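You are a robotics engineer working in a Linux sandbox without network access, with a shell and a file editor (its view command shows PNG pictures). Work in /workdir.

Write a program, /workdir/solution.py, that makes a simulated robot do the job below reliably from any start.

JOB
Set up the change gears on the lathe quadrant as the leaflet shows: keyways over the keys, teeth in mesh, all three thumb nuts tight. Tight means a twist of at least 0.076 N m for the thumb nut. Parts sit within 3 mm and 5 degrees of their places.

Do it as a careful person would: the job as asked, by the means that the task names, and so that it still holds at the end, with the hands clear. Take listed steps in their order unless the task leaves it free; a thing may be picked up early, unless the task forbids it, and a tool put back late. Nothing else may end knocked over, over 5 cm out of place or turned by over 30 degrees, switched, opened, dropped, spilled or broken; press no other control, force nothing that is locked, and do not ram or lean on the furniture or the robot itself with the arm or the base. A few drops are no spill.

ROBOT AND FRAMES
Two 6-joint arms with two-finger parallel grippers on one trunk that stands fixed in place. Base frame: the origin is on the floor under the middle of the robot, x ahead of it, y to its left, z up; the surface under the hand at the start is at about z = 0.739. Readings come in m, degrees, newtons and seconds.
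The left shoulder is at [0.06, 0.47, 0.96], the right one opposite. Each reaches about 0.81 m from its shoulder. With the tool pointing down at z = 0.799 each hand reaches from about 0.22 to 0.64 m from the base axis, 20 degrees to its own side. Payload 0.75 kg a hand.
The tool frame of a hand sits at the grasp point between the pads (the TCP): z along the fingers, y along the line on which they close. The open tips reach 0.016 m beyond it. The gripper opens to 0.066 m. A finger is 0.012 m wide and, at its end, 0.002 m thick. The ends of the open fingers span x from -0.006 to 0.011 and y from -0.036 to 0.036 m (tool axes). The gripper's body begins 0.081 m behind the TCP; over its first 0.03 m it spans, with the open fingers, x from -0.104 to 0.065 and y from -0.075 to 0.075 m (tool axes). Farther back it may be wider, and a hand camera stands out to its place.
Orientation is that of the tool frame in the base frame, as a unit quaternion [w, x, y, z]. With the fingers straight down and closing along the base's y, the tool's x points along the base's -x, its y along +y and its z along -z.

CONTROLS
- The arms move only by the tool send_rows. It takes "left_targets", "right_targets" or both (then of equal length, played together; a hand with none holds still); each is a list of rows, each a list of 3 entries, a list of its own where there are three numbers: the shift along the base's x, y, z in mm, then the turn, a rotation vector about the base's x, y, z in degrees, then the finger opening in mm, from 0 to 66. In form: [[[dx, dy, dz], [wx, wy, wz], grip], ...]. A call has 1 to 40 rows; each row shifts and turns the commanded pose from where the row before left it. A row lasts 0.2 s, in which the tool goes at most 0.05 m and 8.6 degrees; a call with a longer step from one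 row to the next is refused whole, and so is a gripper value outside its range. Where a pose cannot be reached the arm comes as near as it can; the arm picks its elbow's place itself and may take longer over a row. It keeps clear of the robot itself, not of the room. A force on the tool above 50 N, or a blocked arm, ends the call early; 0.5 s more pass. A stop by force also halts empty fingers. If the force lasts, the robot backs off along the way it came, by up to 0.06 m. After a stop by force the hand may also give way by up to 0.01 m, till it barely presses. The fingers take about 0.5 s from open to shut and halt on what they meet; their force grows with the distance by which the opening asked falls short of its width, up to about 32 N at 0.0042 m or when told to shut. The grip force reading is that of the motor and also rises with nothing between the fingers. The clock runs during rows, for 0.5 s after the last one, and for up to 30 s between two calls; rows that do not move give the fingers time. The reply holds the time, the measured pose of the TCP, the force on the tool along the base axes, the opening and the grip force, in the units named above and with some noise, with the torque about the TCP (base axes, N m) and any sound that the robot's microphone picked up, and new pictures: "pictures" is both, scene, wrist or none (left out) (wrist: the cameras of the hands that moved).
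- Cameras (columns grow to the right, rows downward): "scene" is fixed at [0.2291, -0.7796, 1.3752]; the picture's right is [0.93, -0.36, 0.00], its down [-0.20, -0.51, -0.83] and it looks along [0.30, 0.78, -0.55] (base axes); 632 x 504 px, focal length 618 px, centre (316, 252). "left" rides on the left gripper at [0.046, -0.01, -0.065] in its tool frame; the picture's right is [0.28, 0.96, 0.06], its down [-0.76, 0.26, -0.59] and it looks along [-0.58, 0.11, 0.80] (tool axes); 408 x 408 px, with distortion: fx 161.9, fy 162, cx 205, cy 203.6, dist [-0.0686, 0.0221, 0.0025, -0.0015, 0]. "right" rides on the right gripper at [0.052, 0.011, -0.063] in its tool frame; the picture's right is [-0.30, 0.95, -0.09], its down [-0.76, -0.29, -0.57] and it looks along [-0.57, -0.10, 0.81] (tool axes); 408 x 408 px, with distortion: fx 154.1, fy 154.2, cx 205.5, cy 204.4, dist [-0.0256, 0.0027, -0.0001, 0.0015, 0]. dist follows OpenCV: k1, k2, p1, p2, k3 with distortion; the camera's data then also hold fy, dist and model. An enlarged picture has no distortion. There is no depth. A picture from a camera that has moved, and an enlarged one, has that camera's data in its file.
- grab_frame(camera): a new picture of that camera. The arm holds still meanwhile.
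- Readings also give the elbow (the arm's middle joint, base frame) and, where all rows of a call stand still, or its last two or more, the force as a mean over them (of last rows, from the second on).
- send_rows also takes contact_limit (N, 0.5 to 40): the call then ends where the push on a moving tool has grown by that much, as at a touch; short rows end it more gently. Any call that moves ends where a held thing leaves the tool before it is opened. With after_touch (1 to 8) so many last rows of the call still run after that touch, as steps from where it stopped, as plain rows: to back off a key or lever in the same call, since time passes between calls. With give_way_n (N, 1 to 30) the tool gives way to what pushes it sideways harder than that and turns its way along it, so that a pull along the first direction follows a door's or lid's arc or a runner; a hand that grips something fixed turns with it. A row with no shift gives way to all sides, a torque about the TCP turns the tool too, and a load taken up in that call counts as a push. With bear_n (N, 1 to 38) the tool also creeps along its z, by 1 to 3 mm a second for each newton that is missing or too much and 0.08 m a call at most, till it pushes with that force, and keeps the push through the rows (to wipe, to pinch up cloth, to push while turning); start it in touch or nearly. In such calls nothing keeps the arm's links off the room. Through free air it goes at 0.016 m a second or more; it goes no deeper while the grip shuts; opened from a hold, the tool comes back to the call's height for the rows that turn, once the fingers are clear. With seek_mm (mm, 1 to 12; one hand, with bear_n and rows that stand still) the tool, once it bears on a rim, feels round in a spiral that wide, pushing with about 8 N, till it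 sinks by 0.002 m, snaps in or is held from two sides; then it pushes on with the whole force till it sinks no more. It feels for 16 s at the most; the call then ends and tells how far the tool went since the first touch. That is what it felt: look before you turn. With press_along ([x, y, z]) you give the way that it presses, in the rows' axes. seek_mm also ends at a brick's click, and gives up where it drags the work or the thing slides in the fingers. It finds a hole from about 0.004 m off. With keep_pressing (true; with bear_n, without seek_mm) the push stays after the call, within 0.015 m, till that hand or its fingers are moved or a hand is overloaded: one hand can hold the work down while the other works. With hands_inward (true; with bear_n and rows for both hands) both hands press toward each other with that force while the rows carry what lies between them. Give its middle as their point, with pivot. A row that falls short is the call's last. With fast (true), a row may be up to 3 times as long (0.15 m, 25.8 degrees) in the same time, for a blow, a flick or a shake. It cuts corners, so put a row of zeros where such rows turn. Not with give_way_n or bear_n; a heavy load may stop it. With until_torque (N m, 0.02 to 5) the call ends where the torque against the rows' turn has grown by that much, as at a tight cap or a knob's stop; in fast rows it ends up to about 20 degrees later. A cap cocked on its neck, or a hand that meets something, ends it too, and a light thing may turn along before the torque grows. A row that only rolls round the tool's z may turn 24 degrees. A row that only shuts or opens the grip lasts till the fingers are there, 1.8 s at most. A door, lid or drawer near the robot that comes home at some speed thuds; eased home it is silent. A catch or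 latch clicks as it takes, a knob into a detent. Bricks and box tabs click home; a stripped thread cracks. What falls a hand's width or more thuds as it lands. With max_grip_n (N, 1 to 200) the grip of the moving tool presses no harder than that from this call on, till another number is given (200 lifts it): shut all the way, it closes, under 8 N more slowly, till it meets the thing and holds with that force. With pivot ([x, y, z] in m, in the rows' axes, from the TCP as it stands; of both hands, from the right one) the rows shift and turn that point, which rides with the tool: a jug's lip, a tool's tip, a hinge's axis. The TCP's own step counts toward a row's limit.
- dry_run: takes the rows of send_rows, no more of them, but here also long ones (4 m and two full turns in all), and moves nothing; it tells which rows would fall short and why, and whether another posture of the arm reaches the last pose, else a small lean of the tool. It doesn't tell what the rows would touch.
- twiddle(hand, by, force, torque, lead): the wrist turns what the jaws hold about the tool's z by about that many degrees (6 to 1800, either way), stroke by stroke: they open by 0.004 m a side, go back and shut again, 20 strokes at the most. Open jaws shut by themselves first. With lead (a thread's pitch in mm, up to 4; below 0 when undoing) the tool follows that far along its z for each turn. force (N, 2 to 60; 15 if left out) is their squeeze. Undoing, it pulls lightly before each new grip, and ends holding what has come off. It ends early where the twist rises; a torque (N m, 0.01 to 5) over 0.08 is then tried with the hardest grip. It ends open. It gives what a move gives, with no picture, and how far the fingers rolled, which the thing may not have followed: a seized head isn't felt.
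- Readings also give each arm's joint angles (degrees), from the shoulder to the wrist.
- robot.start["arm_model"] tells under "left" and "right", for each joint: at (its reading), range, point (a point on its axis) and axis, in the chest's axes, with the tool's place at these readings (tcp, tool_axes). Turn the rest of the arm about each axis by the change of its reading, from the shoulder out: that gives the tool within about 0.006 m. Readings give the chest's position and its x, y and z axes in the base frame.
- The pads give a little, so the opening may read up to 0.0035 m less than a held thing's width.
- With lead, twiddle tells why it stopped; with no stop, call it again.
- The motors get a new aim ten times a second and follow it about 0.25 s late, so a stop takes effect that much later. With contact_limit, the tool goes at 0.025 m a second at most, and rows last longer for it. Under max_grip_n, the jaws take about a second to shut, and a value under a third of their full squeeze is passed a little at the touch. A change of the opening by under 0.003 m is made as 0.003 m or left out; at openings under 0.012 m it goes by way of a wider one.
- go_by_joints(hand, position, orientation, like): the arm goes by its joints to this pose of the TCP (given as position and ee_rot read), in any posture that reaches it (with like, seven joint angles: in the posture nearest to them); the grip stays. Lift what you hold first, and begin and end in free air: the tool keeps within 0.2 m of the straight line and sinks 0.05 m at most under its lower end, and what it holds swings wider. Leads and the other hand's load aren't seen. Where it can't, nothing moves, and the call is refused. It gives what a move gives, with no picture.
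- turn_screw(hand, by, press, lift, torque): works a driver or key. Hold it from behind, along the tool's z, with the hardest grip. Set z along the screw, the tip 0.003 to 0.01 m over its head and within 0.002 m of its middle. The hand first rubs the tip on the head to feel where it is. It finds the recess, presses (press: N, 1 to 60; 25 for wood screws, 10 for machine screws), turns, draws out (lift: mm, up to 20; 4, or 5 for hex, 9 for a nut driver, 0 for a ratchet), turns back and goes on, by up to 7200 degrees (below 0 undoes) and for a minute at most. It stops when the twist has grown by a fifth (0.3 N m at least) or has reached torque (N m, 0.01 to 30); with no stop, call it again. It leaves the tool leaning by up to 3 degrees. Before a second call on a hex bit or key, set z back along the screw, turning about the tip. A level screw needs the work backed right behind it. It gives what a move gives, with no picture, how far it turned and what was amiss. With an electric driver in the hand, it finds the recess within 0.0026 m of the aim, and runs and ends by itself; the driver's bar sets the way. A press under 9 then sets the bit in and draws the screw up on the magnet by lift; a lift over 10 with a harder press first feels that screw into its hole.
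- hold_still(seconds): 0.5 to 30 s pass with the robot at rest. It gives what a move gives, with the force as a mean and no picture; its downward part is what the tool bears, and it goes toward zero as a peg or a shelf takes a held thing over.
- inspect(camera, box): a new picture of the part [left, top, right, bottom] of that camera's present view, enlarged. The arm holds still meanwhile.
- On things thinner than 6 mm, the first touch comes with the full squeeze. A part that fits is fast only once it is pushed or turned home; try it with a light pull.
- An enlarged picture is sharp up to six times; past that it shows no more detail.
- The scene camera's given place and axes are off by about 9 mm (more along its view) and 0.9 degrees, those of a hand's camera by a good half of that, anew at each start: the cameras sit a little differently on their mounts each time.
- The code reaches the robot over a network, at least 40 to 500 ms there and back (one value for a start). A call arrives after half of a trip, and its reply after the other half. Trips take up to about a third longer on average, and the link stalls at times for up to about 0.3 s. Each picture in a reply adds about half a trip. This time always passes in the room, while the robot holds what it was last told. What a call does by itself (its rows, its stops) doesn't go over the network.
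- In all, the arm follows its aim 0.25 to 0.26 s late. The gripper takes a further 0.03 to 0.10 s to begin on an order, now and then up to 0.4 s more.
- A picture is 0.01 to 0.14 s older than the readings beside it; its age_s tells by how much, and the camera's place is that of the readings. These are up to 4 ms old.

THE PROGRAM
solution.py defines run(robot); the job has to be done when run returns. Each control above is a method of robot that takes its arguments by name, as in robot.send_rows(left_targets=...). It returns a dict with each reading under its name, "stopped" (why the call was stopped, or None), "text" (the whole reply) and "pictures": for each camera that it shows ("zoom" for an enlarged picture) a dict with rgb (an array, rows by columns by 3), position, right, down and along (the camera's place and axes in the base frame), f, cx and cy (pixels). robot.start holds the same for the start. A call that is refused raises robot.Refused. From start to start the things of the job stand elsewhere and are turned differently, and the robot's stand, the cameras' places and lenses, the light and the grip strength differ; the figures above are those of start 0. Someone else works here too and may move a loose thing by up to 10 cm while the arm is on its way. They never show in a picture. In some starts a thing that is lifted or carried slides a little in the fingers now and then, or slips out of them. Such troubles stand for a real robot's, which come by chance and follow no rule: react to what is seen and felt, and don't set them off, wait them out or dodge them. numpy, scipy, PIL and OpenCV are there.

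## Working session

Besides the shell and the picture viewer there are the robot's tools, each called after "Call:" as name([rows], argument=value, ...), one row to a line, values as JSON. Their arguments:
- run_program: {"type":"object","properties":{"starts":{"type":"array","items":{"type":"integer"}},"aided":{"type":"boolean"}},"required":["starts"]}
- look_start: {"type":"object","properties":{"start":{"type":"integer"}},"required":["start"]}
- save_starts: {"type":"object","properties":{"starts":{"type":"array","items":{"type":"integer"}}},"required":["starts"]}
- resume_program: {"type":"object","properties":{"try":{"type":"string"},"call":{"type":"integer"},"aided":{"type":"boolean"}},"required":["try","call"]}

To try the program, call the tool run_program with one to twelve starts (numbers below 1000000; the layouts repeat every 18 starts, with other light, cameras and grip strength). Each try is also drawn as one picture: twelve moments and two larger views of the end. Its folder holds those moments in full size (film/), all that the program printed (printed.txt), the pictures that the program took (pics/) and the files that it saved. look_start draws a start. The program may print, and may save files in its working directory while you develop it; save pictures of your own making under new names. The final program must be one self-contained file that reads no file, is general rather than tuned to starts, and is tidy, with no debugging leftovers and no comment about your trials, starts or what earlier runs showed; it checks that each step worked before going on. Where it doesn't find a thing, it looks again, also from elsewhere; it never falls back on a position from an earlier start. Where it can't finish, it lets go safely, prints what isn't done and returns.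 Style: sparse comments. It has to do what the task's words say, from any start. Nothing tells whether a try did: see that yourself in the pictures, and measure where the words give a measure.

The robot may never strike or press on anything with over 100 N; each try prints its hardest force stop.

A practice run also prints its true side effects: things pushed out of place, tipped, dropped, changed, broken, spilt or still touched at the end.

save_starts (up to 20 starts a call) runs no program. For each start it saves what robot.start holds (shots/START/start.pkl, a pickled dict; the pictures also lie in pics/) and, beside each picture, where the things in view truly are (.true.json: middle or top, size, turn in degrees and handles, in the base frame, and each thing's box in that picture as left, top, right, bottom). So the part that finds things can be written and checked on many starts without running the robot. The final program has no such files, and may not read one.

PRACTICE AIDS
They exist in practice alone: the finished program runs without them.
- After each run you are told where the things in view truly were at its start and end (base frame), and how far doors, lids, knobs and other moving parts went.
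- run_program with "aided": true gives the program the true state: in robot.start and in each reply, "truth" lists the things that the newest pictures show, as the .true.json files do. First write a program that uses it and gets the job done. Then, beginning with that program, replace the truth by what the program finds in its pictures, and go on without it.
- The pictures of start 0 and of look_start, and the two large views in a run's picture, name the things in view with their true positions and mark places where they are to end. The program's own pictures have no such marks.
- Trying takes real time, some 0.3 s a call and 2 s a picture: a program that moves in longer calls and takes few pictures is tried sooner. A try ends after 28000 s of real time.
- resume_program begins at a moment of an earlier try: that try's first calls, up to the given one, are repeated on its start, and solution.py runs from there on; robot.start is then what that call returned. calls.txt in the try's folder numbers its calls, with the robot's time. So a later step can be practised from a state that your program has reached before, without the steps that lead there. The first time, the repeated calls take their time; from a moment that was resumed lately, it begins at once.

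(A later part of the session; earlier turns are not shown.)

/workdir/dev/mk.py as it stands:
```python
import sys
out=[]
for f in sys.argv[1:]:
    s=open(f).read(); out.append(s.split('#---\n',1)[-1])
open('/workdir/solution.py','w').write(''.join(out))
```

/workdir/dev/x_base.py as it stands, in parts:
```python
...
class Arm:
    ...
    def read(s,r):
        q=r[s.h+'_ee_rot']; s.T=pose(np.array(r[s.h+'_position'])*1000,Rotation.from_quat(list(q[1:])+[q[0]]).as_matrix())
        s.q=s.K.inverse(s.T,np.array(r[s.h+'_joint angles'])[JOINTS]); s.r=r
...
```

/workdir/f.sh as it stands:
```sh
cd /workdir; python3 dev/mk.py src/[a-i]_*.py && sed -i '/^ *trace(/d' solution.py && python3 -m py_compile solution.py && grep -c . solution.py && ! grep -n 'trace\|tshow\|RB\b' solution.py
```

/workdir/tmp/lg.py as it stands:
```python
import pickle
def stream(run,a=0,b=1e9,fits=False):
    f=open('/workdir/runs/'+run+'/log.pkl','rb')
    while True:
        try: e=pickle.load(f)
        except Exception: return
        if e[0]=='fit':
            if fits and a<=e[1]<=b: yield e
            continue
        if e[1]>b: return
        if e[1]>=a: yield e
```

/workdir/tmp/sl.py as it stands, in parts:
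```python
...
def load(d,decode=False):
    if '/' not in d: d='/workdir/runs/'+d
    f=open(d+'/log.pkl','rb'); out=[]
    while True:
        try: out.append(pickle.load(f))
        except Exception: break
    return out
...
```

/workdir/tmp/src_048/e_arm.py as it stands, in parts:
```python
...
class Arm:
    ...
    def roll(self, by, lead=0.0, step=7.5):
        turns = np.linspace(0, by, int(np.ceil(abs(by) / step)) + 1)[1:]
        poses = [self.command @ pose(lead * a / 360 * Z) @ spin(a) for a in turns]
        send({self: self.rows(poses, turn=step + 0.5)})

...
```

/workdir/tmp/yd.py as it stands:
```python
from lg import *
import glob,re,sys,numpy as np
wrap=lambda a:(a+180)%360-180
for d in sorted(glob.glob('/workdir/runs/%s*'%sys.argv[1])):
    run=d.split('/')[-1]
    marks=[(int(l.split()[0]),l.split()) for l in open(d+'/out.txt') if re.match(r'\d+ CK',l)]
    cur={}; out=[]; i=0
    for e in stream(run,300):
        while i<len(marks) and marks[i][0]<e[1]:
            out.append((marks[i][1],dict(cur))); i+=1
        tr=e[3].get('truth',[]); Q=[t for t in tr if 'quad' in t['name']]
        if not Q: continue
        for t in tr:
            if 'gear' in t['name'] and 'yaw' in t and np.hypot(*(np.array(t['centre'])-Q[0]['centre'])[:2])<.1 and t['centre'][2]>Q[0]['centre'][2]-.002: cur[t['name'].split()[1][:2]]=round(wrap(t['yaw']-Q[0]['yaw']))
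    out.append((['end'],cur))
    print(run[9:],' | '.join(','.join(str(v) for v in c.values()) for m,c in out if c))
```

```bash
cd /workdir/tmp && cat > yp.py <<'E'
from lg import *
import glob,re,sys,numpy as np
from scipy.spatial.transform import Rotation as R
wrap=lambda a:(a+180)%360-180
for run in sys.argv[1:]:
    a=[int(l.split()[0]) for l in open('/workdir/runs/'+run+'/out.txt') if 'CK 15' in l][0]
    print(run); q=None; g=None
    for e in stream(run,a):
        tr=e[3].get('truth',[]); Q=[t for t in tr if 'quad' in t['name']]
        if Q: q=Q[0]['yaw']
        G=[t for t in tr if 'steel' in t['name']]
        if G and Q: g=round(wrap(G[0]['yaw']-q))
        if e[0]!='send_rows' or q is None: continue
        hs=[]
        for s in ('left','right'):
            M=R.from_quat(np.roll(e[3][s+'_ee_rot'],-1)).as_matrix()
            hs.append((round(wrap(np.degrees(np.arctan2(M[1,1],M[0,1]))-q)),round(e[3][s+'_opening']*1000)))
        if min(h[1] for h in hs)<40: print(e[1],q,g,*hs,end=' | ')
    print()
E
python3 yp.py 048_start49 048_start65 048_start63
```

```text
048_start49
1361 -81.0 -1 (157, 35) (14, 35) | 1362 -81.0 -1 (157, 35) (-163, 35) | 1363 -81.0 -1 (157, 35) (-176, 35) | 1364 -81.0 -1 (81, 35) (-176, 35) | 1365 -81.0 -1 (81, 38) (-176, 35) | 1367 -81.0 -1 (80, 38) (-176, 35) | 1369 -81.0 -1 (80, 38) (-176, 35) | 1370 -81.0 -1 (80, 38) (-176, 35) | 1371 -81.0 -1 (80, 38) (-176, 35) | 1372 -81.0 -1 (80, 38) (-176, 35) | 1373 -81.0 0 (80, 26) (-176, 35) | 1374 -81.0 0 (80, 26) (-101, 35) | 1375 -81.0 0 (80, 26) (-101, 35) | 1376 -81.0 0 (80, 26) (-101, 26) | 1378 -81.0 0 (80, 26) (-101, 26) | 1379 -81.0 0 (80, 26) (-100, 26) | 1380 -81.0 0 (80, 26) (-100, 26) | 1382 -81.0 0 (80, 26) (-100, 26) | 1383 -81.0 0 (80, 26) (-100, 26) | 1384 -81.0 0 (80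, 26) (-100, 26) | 1385 -81.0 0 (80, 26) (-101, 16) | 1386 -81.0 0 (80, 26) (-103, 15) | 1387 -79.0 -2 (77, 26) (-103, 14) | 1388 -78.0 -4 (75, 26) (-104, 14) | 1389 -78.0 -4 (74, 26) (-104, 14) | 1390 -78.0 -4 (72, 26) (-105, 14) | 1391 -79.0 -3 (73, 26) (-105, 14) | 1392 -79.0 -4 (72, 26) (-105, 14) | 1393 -80.0 -2 (73, 26) (-105, 14) | 1394 -80.0 -2 (73, 26) (-105, 14) | 1395 -81.0 0 (74, 26) (-105, 14) | 1396 -81.0 -1 (74, 26) (-105, 14) | 1397 -81.0 0 (74, 26) (-105, 14) | 1398 -81.0 0 (73, 26) (-105, 14) | 1399 -81.0 0 (73, 26) (-105, 14) | 1400 -81.0 7 (81, 26) (-101, 15) | 1401 -81.0 8 (81, 26) (-101, 15) | 1402 -81.0 8 (81, 33) (-101, 15) | 1403 -81.0 8 (81, 33) (-102, 15) | 1404 -81.0 8 (81, 33) (-102, 22) | 1405 -81.0 8 (82, 33) (-102, 22) | 1406 -81.0 8 (82, 33) (-102, 22) | 1408 -81.0 8 (156, 33) (-102, 22) | 1409 -81.0 8 (156, 33) (-176, 22) | 
048_start65
1315 -65.0 -1 (139, 35) (4, 35) | 1316 -65.0 -1 (139, 35) (-173, 35) | 1317 -65.0 -1 (139, 35) (174, 35) | 1318 -65.0 -1 (64, 35) (174, 35) | 1319 -65.0 -1 (63, 38) (174, 35) | 1321 -65.0 -1 (63, 38) (174, 35) | 1322 -65.0 -1 (64, 38) (174, 35) | 1323 -65.0 -1 (64, 38) (174, 35) | 1325 -65.0 -1 (63, 38) (174, 35) | 1326 -65.0 -1 (63, 38) (174, 35) | 1327 -65.0 -1 (64, 38) (174, 35) | 1328 -65.0 -1 (64, 38) (174, 35) | 1329 -65.0 -1 (63, 38) (174, 35) | 1330 -65.0 -1 (63, 26) (174, 35) | 1331 -65.0 -1 (63, 26) (-112, 35) | 1332 -65.0 -1 (63, 26) (-111, 35) | 1333 -65.0 -1 (63, 26) (-111, 26) | 1335 -65.0 -1 (63, 26) (-111, 26) | 1336 -65.0 -1 (63, 26) (-111, 26) | 1337 -65.0 -1 (63, 26) (-111, 26) | 1338 -65.0 -1 (63, 26) (-111, 26) | 1339 -65.0 -1 (63, 26) (-111, 26) | 1340 -65.0 -1 (63, 26) (-111, 26) | 1341 -65.0 -1 (63, 26) (-111, 26) | 1342 -65.0 -1 (63, 26) (-111, 26) | 1344 -65.0 -1 (63, 26) (-111,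 26) | 1345 -65.0 -1 (63, 26) (-111, 26) | 1346 -65.0 -1 (63, 26) (-111, 26) | 1347 -65.0 -1 (63, 26) (-111, 26) | 1348 -65.0 -1 (63, 26) (-111, 26) | 1349 -65.0 -1 (63, 26) (-111, 15) | 1350 -66.0 -1 (65, 26) (-111, 15) | 1351 -63.0 -2 (61, 26) (-112, 15) | 1352 -64.0 -2 (62, 26) (-111, 15) | 1353 -63.0 -3 (62, 26) (-112, 15) | 1354 -63.0 -3 (61, 26) (-112, 15) | 1355 -63.0 -3 (62, 26) (-111, 15) | 1356 -62.0 -4 (61, 26) (-112, 14) | 1357 -61.0 -4 (61, 26) (-113, 15) | 1358 -62.0 -4 (61, 26) (-112, 15) | 1359 -61.0 -5 (61, 26) (-113, 15) | 1360 -61.0 -4 (61, 26) (-113, 15) | 1361 -61.0 -4 (61, 26) (-112, 15) | 1362 -61.0 -4 (61, 26) (-112, 14) | 1363 -60.0 -5 (61, 26) (-113, 14) | 1364 -61.0 -5 (62, 26) (-112, 14) | 1365 -61.0 -5 (62, 26) (-112, 14) | 1366 -60.0 -5 (63, 26) (-113, 14) | 1367 -60.0 -5 (63, 26) (-113, 14) | 1368 -60.0 -5 (63, 33) (-113, 14) | 1369 -60.0 -5 (63, 33) (-112, 14) | 1370 -60.0 -5 (63, 33) (-112, 22) | 1371 -60.0 -5 (63, 33) (-112, 22) | 1372 -60.0 -5 (63, 33) (-111, 22) | 1374 -60.0 -5 (63, 33) (-111, 22) | 1375 -60.0 -5 (63, 40) (-111, 22) | 1376 -60.0 -5 (63, 40) (-110, 22) | 1377 -60.0 -5 (63, 40) (-110, 29) | 1378 -60.0 -5 (134, 40) (-110, 29) | 1379 -60.0 -5 (134, 40) (170, 29) | 
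048_start63
1426 -85.0 0 (162, 32) (24, 33) | 1427 -85.0 0 (162, 32) (-153, 33) | 1428 -85.0 0 (162, 32) (-167, 33) | 1429 -85.0 0 (175, 32) (-167, 33) | 1430 -85.0 0 (176, 32) (-167, 33) | 1431 -85.0 0 (176, 35) (-167, 33) | 1433 -85.0 0 (175, 35) (-167, 33) | 1434 -85.0 0 (176, 35) (-167, 33) | 1435 -85.0 0 (176, 35) (-167, 33) | 1436 -85.0 0 (176, 35) (-167, 33) | 1437 -85.0 0 (176, 35) (-167, 33) | 1439 -85.0 0 (176, 35) (-167, 33) | 1440 -85.0 0 (176, 35) (-167, 33) | 1441 -85.0 1 (176, 23) (-167, 33) | 1442 -85.0 1 (176, 23) (-90, 33) | 1443 -85.0 1 (176, 23) (-89, 33) | 1444 -85.0 1 (176, 23) (-90, 24) | 1446 -85.0 1 (176, 23) (-89, 24) | 1447 -85.0 1 (176, 23) (-89, 24) | 1448 -85.0 1 (176, 23) (-90, 24) | 1450 -85.0 1 (176, 23) (-89, 24) | 1451 -85.0 1 (176, 23) (-89, 24) | 1452 -85.0 1 (176, 23) (-89, 24) | 1453 -85.0 1 (176, 23) (-89, 24) | 1454 -84.0 0 (175, 23) (-90, 14) | 1455 -85.0 2 (176, 23) (-90, 13) | 1456 -88.0 -1 (174, 23) (-91, 13) | 1457 -89.0 0 (174, 23) (-90, 13) | 1458 -94.0 0 (174, 23) (-90, 13) | 1459 -94.0 0 (174, 23) (-90, 13) | 1460 -99.0 0 (174, 23) (-91, 13) | 1461 -99.0 0 (175, 23) (-91, 13) | 1462 -105.0 1 (175, 23) (-90, 13) | 1463 -105.0 1 (176, 23) (-91, 13) | 1464 -110.0 1 (175, 23) (-90, 13) | 1465 -110.0 1 (175, 23) (-90, 13) | 1466 -115.0 2 (176, 23) (-90, 13) | 1467 -115.0 2 (176, 23) (-90, 13) | 1468 -120.0 2 (176, 23) (-91, 13) | 1469 -121.0 3 (177, 23) (-89, 13) | 1470 -121.0 3 (177, 23) (-89, 13) | 1471 -121.0 3 (177, 23) (-90, 13) | 1472 -121.0 4 (177, 23) (-90, 13) | 1473 -121.0 4 (177, 30) (-90, 13) | 1474 -121.0 4 (177, 30) (-90, 13) | 1475 -121.0 4 (177, 30) (-89, 20) | 1476 -121.0 4 (177, 30) (-89, 20) | 1477 -121.0 4 (177, 30) (-89, 20) | 1479 -121.0 4 (177, 30) (-129, 20) | 1480 -121.0 4 (143, 30) (-129, 20) | 1481 -121.0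 4 (142, 30) (-129, 20) | 1482 -121.0 4 (143, 34) (-129, 20) | 1484 -121.0 4 (143, 34) (-129, 20) | 1485 -121.0 4 (143, 34) (-129, 20) | 1486 -121.0 4 (142, 34) (-129, 20) | 1488 -121.0 4 (142, 34) (-129, 20) | 1489 -121.0 4 (142, 34) (-129, 20) | 1490 -121.0 4 (142, 23) (-129, 20) | 1491 -121.0 4 (142, 23) (-54, 20) | 1492 -121.0 4 (142, 23) (-53, 20) | 1493 -121.0 4 (142, 23) (-53, 24) | 1495 -121.0 4 (142, 23) (-53, 24) | 1496 -121.0 4 (142, 23) (-53, 24) | 1497 -121.0 4 (142, 23) (-53, 24) | 1498 -121.0 4 (142, 23) (-53, 24) | 1499 -121.0 4 (142, 23) (-53, 24) | 1501 -121.0 4 (142, 23) (-53, 24) | 1502 -121.0 4 (142, 23) (-53, 24) | 1503 -121.0 4 (142, 23) (-53, 24) | 1504 -121.0 4 (142, 23) (-54, 24) | 1505 -122.0 4 (143, 23) (-52, 14) | 1506 -122.0 4 (143, 23) (-53, 14) | 1507 -125.0 5 (142, 23) (-53, 14) | 1508 -125.0 4 (142, 23) (-53, 14) | 1509 -125.0 4 (141, 23) (-53, 14) | 1510 -125.0 5 (143, 23) (-53, 14) | 1511 -125.0 5 (143, 23) (-53, 14) | 1512 -125.0 5 (143, 30) (-53, 14) | 1513 -125.0 5 (143, 30) (-53, 14) | 1514 -125.0 5 (143, 30) (-53, 21) | 1515 -125.0 5 (143, 30) (-53, 21) | 1516 -125.0 5 (143, 30) (-53, 21) | 1518 -125.0 5 (143, 30) (-53, 21) | 1519 -125.0 5 (143, 30) (-53, 28) | 1520 -125.0 5 (-158, 30) (-53, 28) | 1521 -125.0 5 (-158, 30) (-126, 28) | 
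```

```bash
cd /workdir/tmp
cat dr.py | head -30; python3 dr.py 047; python3 dr.py 048; ls ../runs/048_start53 ../runs/048_start53/film; cat ../src/c_shapes.py
```

```text
from sl import *
for run in sorted(glob.glob(f'/workdir/runs/{sys.argv[1]}_*')):
    L=[e for e in load(run) if e[0] in('send_rows','inspect')]
    for i,e in enumerate(L):
        r=e[3]
        if 'left the tool' in (r.get('stopped') or '') and e[0]=='send_rows':
            s='left' if '(left' in r['stopped'] else 'right'; p=np.array(r[s+'_position'])
            j=next(k for k in range(i,0,-1) if L[k][0]=='send_rows' and L[k][2].get(s+'_targets') and L[k][2][s+'_targets'][0][2]>0)
            T=[t for t in L[min(i+8,len(L)-1)][3]['truth'] if 'foot_top_z' in t and 'board' not in t['name']]
            held=min([t for t in L[j][3]['truth'] if 'board' not in t['name'] and 'centre' in t],key=lambda t:norm(np.array(t['centre'])-L[j][3][s+'_position']))['name']
            t=min([t for t in T if t['name']==held],key=lambda t:norm((np.array(t['centre'])-p)[:2]),default={})
            print(run[-11:],e[1],s,'dt %.1f'%(r['clock']-L[j][3]['clock']),(p*1000).round(),'open',r[s+'_opening'],held,t.get('centre'),t.get('foot_top_z'),t.get('tilt'))
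047_start26 569 left dt 12.1 [415.  21. 849.] open 0.0 large fibre gear [0.427, 0.007, 0.755] [0.75, 0.76] 0
047_start27 818 left dt 10.1 [339.  73. 852.] open 0.0 large fibre gear [0.408, -0.012, 0.752] [0.748, 0.757] 180
047_start40 388 left dt 16.9 [344.  12. 851.] open 0.0 large iron gear [0.366, 0.01, 0.752] [0.747, 0.757] 0
047_start43 1344 right dt 39.3 [594. -78. 785.] open 0.0 large fibre gear [0.532, -0.023, 0.779] [0.774, 0.784] 0
047_start48 1368 right dt 170.2 [295.  -4. 879.] open 0.0 thumb nut [0.288, -0.012, 0.791] [0.784, 0.799] 0
047_start49 339 right dt 10.5 [383. -53. 844.] open 0.0 large iron gear [0.418, -0.08, 0.749] [0.744, 0.754] 0
047_start51 186 left dt 66.0 [281.  44. 776.] open 0.0008 lathe quadrant [0.305, -0.034, 0.76] [0.734, 0.787] 0
048_start53 579 right dt 5.9 [ 257. -188.  849.] open 0.0 small brass gear [0.231, -0.186, 0.748] [0.742, 0.753] 180
048_start53 1146 right dt 5.4 [ 320. -260.  838.] open 0.0 thumb nut [0.29, -0.204, 0.75] [0.742, 0.758] 180
048_start53 1176 right dt 4.2 [ 299. -211.  805.] open 0.0 thumb nut [0.322, -0.186, 0.75] [0.742, 0.758] 0
048_start53 1204 right dt 4.3 [ 321. -186.  806.] open 0.0 thumb nut [0.325, -0.192, 0.75] [0.742, 0.758] 0
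048_start54 111 right dt 20.4 [ 471. -102.  783.] open 0.0 lathe quadrant [0.443, 0.003, 0.765] [0.739, 0.791] 0
../runs/048_start53:
calls.txt
ck0.pkl
ck1102.pkl
ck1417.pkl
ck153.pkl
ck179.pkl
ck219.pkl
ck261.pkl
ck301.pkl
ck374.pkl
ck452.pkl
ck521.pkl
ck637.pkl
ck685.pkl
ck724.pkl
ck74.pkl
ck913.pkl
film
film.png
log.pkl
out.txt
pics
printed.txt
solution.py

../runs/048_start53/film:
00_0s.png
01_48s.png
02_98s.png
03_189s.png
04_306s.png
05_477s.png
06_688s.png
07_849s.png
08_1048s.png
09_1357s.png
10_1668s.png
11_2024s.png
from b_vision import *
#---


# ---------------------------------------------------------------- shapes of the kit, at nominal size
# An outline is an array of edge points with their tangents. A solid is a ring:
# (x, y, inner radius, outer radius, bottom, top).

def circle(r, z, centre=(0, 0), n=None):
    n = n or int(np.clip(4 * r, 16, 72))
    a = (np.arange(n) + 0.5) * 2 * np.pi / n
    s, c = np.sin(a), np.cos(a)
    return np.stack([centre[0] + r * c, centre[1] + r * s, z + 0 * a, -s, c, 0 * a], 1)


def line(a, b, n):
    a, b = np.array(a, float), np.array(b, float)
    return np.hstack([a + (np.arange(n)[:, None] + 0.5) / n * (b - a), np.tile(unit(b - a), (n, 1))])


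def polyline(points, counts):
    return np.vstack([line(a, b, n) for a, b, n in zip(points, points[1:], counts)])


def flanks(eye, r, bottom, top, centre=(0, 0)):
    d = eye[:2] - centre
    a, b = np.arctan2(d[1], d[0]), np.arccos(r / max(norm(d), r))
    feet = [centre + r * np.array([np.cos(t), np.sin(t)]) for t in (a - b, a + b)]
    return np.vstack([line([*p, bottom], [*p, top], int(top - bottom)) for p in feet])


def moved(T, edges):
    return np.hstack([apply(T, edges[:, :3]), edges[:, 3:] @ T[:3, :3].T])


def unhidden(edges, eye, solids):
    P = edges[:, :3]
    ray, clear = eye - P + 1e-6, np.ones(len(P), bool)
    for x, y, inner, outer, bottom, top in solids:
        ends = np.sort([(bottom + 0.2 - P[:, 2]) / ray[:, 2], (top - 0.2 - P[:, 2]) / ray[:, 2]], 0).clip(0, 1)
        p, d = P[:, :2] - [x, y], ray[:, :2]
        nearest = np.clip(-(p * d).sum(1) / (d * d).sum(1), *ends)
        a, b, least = (np.hypot(*(p + d * t[:, None]).T) for t in (*ends, nearest))
        clear &= (ends[1] <= ends[0]) | (least > outer - 0.15) | (np.maximum(a, b) < inner + 0.1)
    return edges[clear]


class Kind:
    """A turned part, standing on its origin with its key or keyway along x."""

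    def __init__(self, name, solids, rings, width, grip_z, key=np.zeros((0, 6)), teeth=0):
        self.name, self.width, self.grip_z, self.key, self.teeth = name, width, grip_z, key, teeth
        self.solids = np.c_[np.zeros((len(solids), 2)), solids]
        self.rings = np.vstack([circle(r, z) for r, z in rings])
        self.radius, self.height = max(width / 2, *self.solids[:, 3]), self.rings[:, 2].max()
        self.points = np.vstack([circle(self.radius, z, n=16)[:, :3] for z in (0, self.height)])
        tooth = np.vstack([line([width / 2 - 3.45, 0.7 * s, 9.63], [width / 2, 0.29 * s, 9.63], 2) for s in (-1, 1)])
        self.marks = np.vstack([key] + [moved(spin(360 * k / teeth), tooth) for k in range(teeth)])

    def body(self, eye):
        """The edges that look the same however the part is turned about its axis."""
        sides = [] if self.teeth else [flanks(eye, *solid[3:]) for solid in self.solids]
        return unhidden(np.vstack([self.rings] + sides), eye, self.solids)

    def outline(self, eye):
        return np.vstack([self.body(eye), unhidden(self.marks, eye, self.solids)])

    def sketch(self, eye):
        """The part as it looks from afar, where teeth blur into a disc."""
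        if not self.teeth:
            return self.body(eye)
        r = self.radius - 1
        edges = [circle(r, 0.5), circle(r, 9.5), circle(8.1, 9.5), flanks(eye, r, 0.5, 9.5)]
        return unhidden(np.vstack(edges), eye, self.solids)

    def on_stud(self, z):
        """The part as it looks at that height on its stud, which fills the bore."""
        kind, core = copy.copy(self), [(self.solids[0, 2] - 0.1, SHOULDER), (3.9, TIP - 1.3)]
        kind.solids = np.vstack([self.solids] + [(0, 0, -1, r, 0, max(top - z, 1)) for r, top in core])
        return kind

    def stances(self, tilt):
        """The part resting with this tilt, facing every way."""
        c, s = abs(np.cos(np.radians(tilt))), np.sin(np.radians(tilt))
        T = pose((self.radius * s + self.height / 2 * c) * Z, rot(tilt * Y)) @ pose(-self.height / 2 * Z)
        return [spin(a) @ T for a in range(0, 360, 30 if s > 0.1 else 360)]


KEY = np.vstack([polyline([[9.6, 1.96, 3], [9.6, 1.96, 20.7], [9.6, 1.02, 22.56], [9.6, 0, 22.56]], [8, 4, 3]),
                 line([8, 1.02, 22.56], [9.6, 1.02, 22.56], 3), line([8, 1.96, 20.7], [9.6, 1.96, 20.7], 3),
                 polyline([[8, 1.96, 3], [9.6, 1.96, 3], [9.6, 0, 3]], [2, 3])])
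KEY = np.vstack([KEY, KEY * [1, -1, 1, 1, -1, 1]])
KEYWAY = polyline([[8.6, 2.24, 10], [9.94, 2.24, 10], [9.94, -2.24, 10], [8.6, -2.24, 10]], [4, 10, 4])
BORE = [(8.81, 10), (8.08, 9.28), (8.08, 0.72)]


def gear(name, teeth):
    radius = 0.75 * (teeth + 2)
    return Kind(name, [(8.08, radius - 1, 0.5, 9.3)], BORE + [(12.8, 10)], 2 * radius, 2, KEYWAY, teeth)


IRON, STEEL = gear("iron gear", 36), gear("steel gear", 26)
BRASS, FIBRE = gear("brass gear", 28), gear("fibre gear", 34)
SPACER = Kind("spacer", [(8.08, 13, 0.6, 9.3)], BORE + [(12.51, 10), (13, 9.44), (13, 0.4)], 26, 2, KEYWAY)
BUSH = Kind("bush", [(5.08, 8, 3, 22.8), (5.08, 11, 0.5, 2.3)],
            [(7.49, 23.5), (8, 22.87), (5.59, 23.5), (5.08, 22.9), (11, 0.34), (11, 2.28), (10.6, 3), (5.59, 0)],
            16, 8, KEY)
BUSH_TOP = Kind("bush", [(5.08, 8, 13, 22.8)], [(7.49, 23.5), (8, 22.87), (5.59, 23.5)], 16, 8, KEY[KEY[:, 2] > 13])
NUT = Kind("thumb nut", [(4.33, 11.8, 3.5, 13.4), (4.33, 10, 0.55, 3.5)],
           [(11.52, 14), (12, 13.43), (4.84, 14), (4.33, 13.45), (12, 3.5), (10, 3), (10, 0.55), (9.5, 0), (4.84, 0),
            (4.33, 0.55)], 24, 5.5)
BOSS = Kind("boss", [(15.9, 29.1, 0, 21.2)], [(29.1, 21.85), (15.9, 21.25)], 58.2, 0)
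WALL = Kind("wall of the boss", [(-1, 6.6, 0, 21.2)], [(6.6, 21.2)], 15.3, 13)
STUD = Kind("stud", [(-1, 5, 0, 23.5)], [(5, 23.5)], 10, 9)
PEGS = [Kind("peg", [(-1, r, 0, 8), (-1, 7.4, 8, 12)], [(r, 0), (r, 8), (7.4, 8), (7.4, 12)], 2 * r, 0)
        for r in (11, 13)]
KNURL = np.vstack([line([x, y, 4], [x, y, 13], 3) for x, y in circle(11.8, 0, n=40)[:, :2]])
GEARS = [IRON, STEEL, BRASS, FIBRE]
TIGHT_FITS = GEARS + [SPACER]

STUDS = {"A": (-76.46, -1.91), "B": (-32.57, 14.08), "C": (8.66, -7.83)}
FOOT, PLATE, LOWER, UPPER, SHOULDER, TIP = -1.5, 16.4, 19.4, 29.4, 39.9, 47.6
BOSS_AT = 82 * X
STUD_SOLIDS = np.array([(*c, -1, r, PLATE, top) for c in STUDS.values() for r, top in ((4.9, SHOULDER), (3.9, 46.3))])
STUD_RINGS = np.vstack([circle(r, z, c) for c in STUDS.values() for r, z in ((5, PLATE), (4.9, SHOULDER), (2.93, TIP))])


def plate_rim():
    corners = np.array([[66.44, 26.78], [1.5, 58.2], [-111, 44.09], [-111, -44.09], [1.5, -58.2], [66.44, -26.78]])
    edges, last = [], corners[0]
    for i, r in enumerate((41.9, 18.6, 18.6, 41.9), 1):
        a, b = unit(corners[i] - corners[i - 1]), unit(corners[i + 1] - corners[i])
        bend = np.arccos(a @ b)
        begin = corners[i] - a * r * np.tan(bend / 2)
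        centre, t = begin + r * np.array([-a[1], a[0]]), np.arctan2(a[1], a[0]) + bend * np.arange(0.05, 1, 0.1)
        edges += [line([*last, 0], [*begin, 0], int(norm(begin - last) / 2.5)),
                  np.c_[centre[0] + r * np.sin(t), centre[1] - r * np.cos(t), 0 * t, np.cos(t), np.sin(t), 0 * t]]
        last = corners[i] + b * r * np.tan(bend / 2)
    return np.vstack(edges + [line([*last, 0], [*corners[5], 0], 24)])


RIM = plate_rim()
FOOTPRINT = np.vstack([RIM[::4, :3], circle(BOSS.radius, 0, BOSS_AT, 16)[:, :3]])


def plate_outline(eye):
    out = np.c_[RIM[:, 4], -RIM[:, 3], RIM[:, 5]]
    facing, fillet = ((eye - RIM[:, :3]) * out).sum(1), 2.1
    near, sight = facing > 0, unit(np.c_[facing + fillet, eye[2] - PLATE + fillet + 0 * facing])
    top = RIM.copy()
    top[:, :3] += out * np.where(near, -0.29, fillet * (sight[:, 1] - 1))[:, None]
    top[:, 2] = np.where(near, 14.7, PLATE - fillet * (1 + sight[:, 0]))
    sides = [flanks(eye, *side, c) for c in STUDS.values() for side in ((5, 18, 38), (4, 42.5, 46))]
    return np.vstack([RIM[near], top, STUD_RINGS] + sides)


# Corners of a finger in the tool's frame, counted from its inner face: at the tip and farther back.
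FINGER_TIP = np.array([[8.4, 0, 16.3], [-1.5, 0, 16], [8.35, 1.76, 16.3], [-1.5, 1.76, 16]])
FINGER_BACK = np.array([[19.4, 5.64, -40], [-21.6, 5.64, -40], [19.5, 26.6, -40], [-21.6, 26.6, -40]])


def finger(opening, side, back):
    return (FINGER_TIP + back * (FINGER_BACK - FINGER_TIP) + (opening / 2 - 0.09) * Y) * [1, side, 1]


def finger_outline(opening):
    edges = []
    for side in (-1, 1):
        tip, back = finger(opening, side, 0), finger(opening, side, 0.45)
        edges += [line(tip[0], tip[1], 14), line(tip[0], tip[2], 3), line(tip[1], back[1], 24),
                  line(tip[2], back[2], 24)]
    return np.vstack(edges)


def hand_points(opening):
    fingers = np.vstack([finger(opening, side, back) for side in (-1, 1) for back in (0, .07, .15, .25, .4, .6, .8, 1)])
    body = list(itertools.product(np.linspace(-104, 65, 9), np.linspace(-75, 75, 8), [-81]))
    camera = list(itertools.product((35, 55, 72), (-35, -12, 12, 35), [-62]))
    return np.vstack([fingers, (fingers[::2] + fingers[1::2]) / 2, body, camera])
```

```bash
cd /workdir && ls shots | tr '\n' ' '; python3 - <<'E'
import json,glob,collections
c=collections.Counter()
for d in glob.glob('/workdir/shots/*'):
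    seen=set()
    for f in glob.glob(d+'/**/*scene*.true.json',recursive=True):
        j=json.load(open(f)); j=j if isinstance(j,list) else j.get('things',j)
        for t in j:
            c[(t['name'],t.get('tilt'))]+=1
for k,v in sorted(c.items(),key=str): print(k,v)
f=glob.glob('/workdir/shots/0/**/*scene*.true.json',recursive=True)[0]
print(open(f).read()[:3000])
E
ls start0 start0/pics
```

```text
0 1 10 11 12 13 14 15 16 17 18 19 2 20 21 22 23 24 25 26 27 28 29 3 30 31 32 33 34 35 39 4 48 5 6 7 8 9 ('brown postal box inner wall', None) 1
('brown postal box left front ear', None) 1
('brown postal box wall top', None) 1
('gear leaflet', 0) 1
('gear parts board', 0) 63
('gear spacer', 0) 76
('keyed bush', 0) 114
('large fibre gear', 0) 38
('large iron gear', 0) 38
('lathe quadrant', 0) 38
('small brass gear', 0) 38
('small steel gear', 0) 38
('thumb nut', 0) 106
('thumb nut', 55) 1
('thumb nut', 62) 1
('thumb nut', 90) 6
{"time_s": 0.0, "things": [{"name": "lathe quadrant", "centre": [0.55, 0.023, 0.765], "size": [0.234, 0.12, 0.052], "yaw": -81.0, "tilt": 0, "foot_top_z": [0.739, 0.791], "box": [260, 234, 356, 319]}, {"name": "keyed bush", "centre": [0.62, 0.425, 0.763], "size": [0.023, 0.023, 0.025], "yaw": -94.0, "tilt": 0, "foot_top_z": [0.751, 0.776], "box": [270, 162, 279, 174]}, {"name": "keyed bush", "centre": [0.436, 0.304, 0.763], "size": [0.023, 0.023, 0.025], "yaw": 60.0, "tilt": 0, "foot_top_z": [0.751, 0.776], "box": [203, 201, 209, 214]}, {"name": "keyed bush", "centre": [0.465, 0.25, 0.763], "size": [0.023, 0.023, 0.025], "yaw": 175.0, "tilt": 0, "foot_top_z": [0.751, 0.776], "box": [224, 209, 235, 225]}, {"name": "small steel gear", "centre": [0.619, -0.295, 0.764], "size": [0.044, 0.044, 0.011], "yaw": -100.0, "tilt": 0, "foot_top_z": [0.759, 0.769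], "box": [425, 369, 458, 397]}, {"name": "large iron gear", "centre": [0.626, -0.396, 0.764], "size": [0.06, 0.06, 0.011], "yaw": 123.0, "tilt": 0, "foot_top_z": [0.759, 0.769], "box": [463, 414, 513, 457]}, {"name": "small brass gear", "centre": [0.617, 0.378, 0.764], "size": [0.048, 0.048, 0.011], "yaw": -93.0, "tilt": 0, "foot_top_z": [0.759, 0.769], "box": [270, 170, 292, 184]}, {"name": "large fibre gear", "centre": [0.617, 0.278, 0.764], "size": [0.057, 0.057, 0.011], "yaw": -58.0, "tilt": 0, "foot_top_z": [0.759, 0.769], "box": [283, 189, 310, 206]}, {"name": "gear spacer", "centre": [0.537, 0.328, 0.764], "size": [0.027, 0.027, 0.011], "yaw": 180.0, "tilt": 0, "foot_top_z": [0.759, 0.769], "box": [246, 188, 259, 198]}, {"name": "gear spacer", "centre": [0.542, -0.351, 0.764], "size": [0.027, 0.027, 0.011], "yaw": -176.0, "tilt": 0, "foot_top_z": [0.759, 0.769], "box": [401, 417, 423, 439]}, {"name": "thumb nut", "centre": [0.462, -0.278, 0.758], "size": [0.025, 0.025, 0.015], "yaw": -136.0, "tilt": 0, "foot_top_z": [0.751, 0.765], "box": [321, 397, 341, 418]}, {"name": "thumb nut", "centre": [0.627, -0.218, 0.746], "size": [0.025, 0.025, 0.015], "yaw": -31.0, "tilt": 0, "foot_top_z": [0.739, 0.753], "box": [409, 345, 427, 363]}, {"name": "thumb nut", "centre": [0.471, -0.201, 0.746], "size": [0.025, 0.025, 0.015], "yaw": -59.0, "tilt": 0, "foot_top_z": [0.739, 0.753], "box": [307, 364, 326, 383]}, {"name": "gear parts board", "centre": [0.547, 0.328, 0.751], "size": [0.221, 0.281, 0.024], "yaw": -90.0, "tilt": 0, "foot_top_z": [0.739, 0.763], "box": [191, 167, 338, 240]}, {"name": "gear parts board", "centre": [0.552, -0.35, 0.751], "size": [0.221, 0.281, 0.024], "yaw": -86.0, "tilt": 0, "foot_top_z": [0.739, 0.763], "box": [284, 349, 562, 504]}]}
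start0:
pics

start0/pics:
000_left.json
000_left.png
000_right.json
000_right.png
000_scene.json
000_scene.png
```

View /workdir/runs/048_start53/film.png

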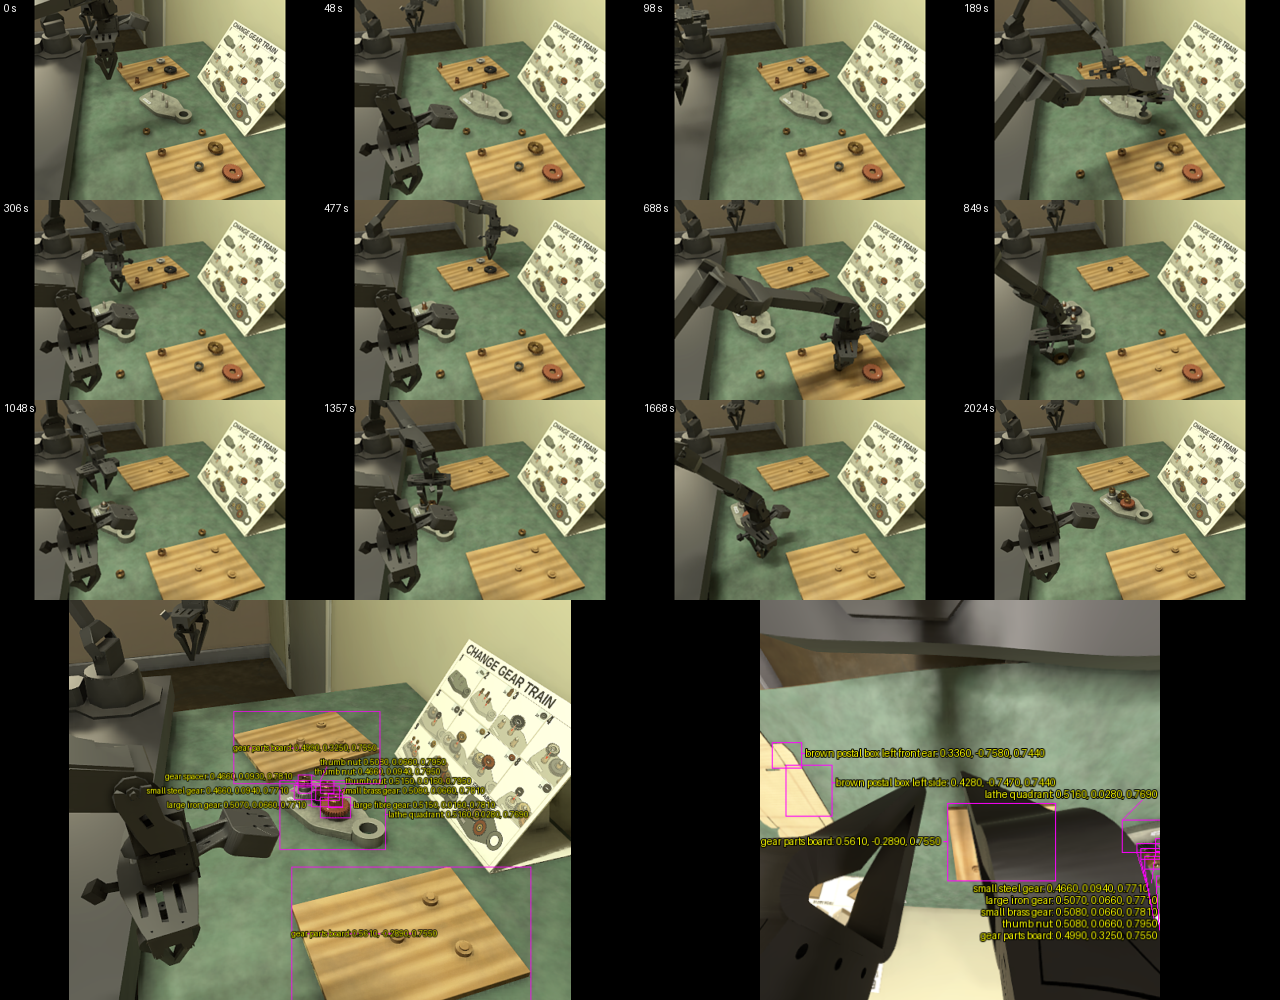

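```bash
cd /workdir && sh f.sh && python3 tmp/un.py; awk 'length>120' solution.py | wc -l; grep -n 'open(\|pickle\|truth\|print(' solution.py; head -20 solution.py; cp solution.py tmp/solution_final_v1.py
```

```text
1527
unused ['run']
state ['q']
undefined set()
0
1584:                print(f"The hands may not be clear: {setback}.")
1835:        print(f"Stopped: {failure}. Not done: {', '.join(left) or 'putting the quadrant back'}.")
"""Sets up the change gears on the lathe quadrant. Lengths are in mm, angles in degrees."""
import contextlib
import copy
import itertools

import cv2
import numpy as np
from numpy.linalg import inv, norm
from scipy.optimize import minimize
from scipy.spatial import ConvexHull
from scipy.spatial.transform import Rotation

X, Y, Z = np.eye(3)


class Setback(Exception):
    """A step did not work, but may at another try."""


class Failure(Exception):
```

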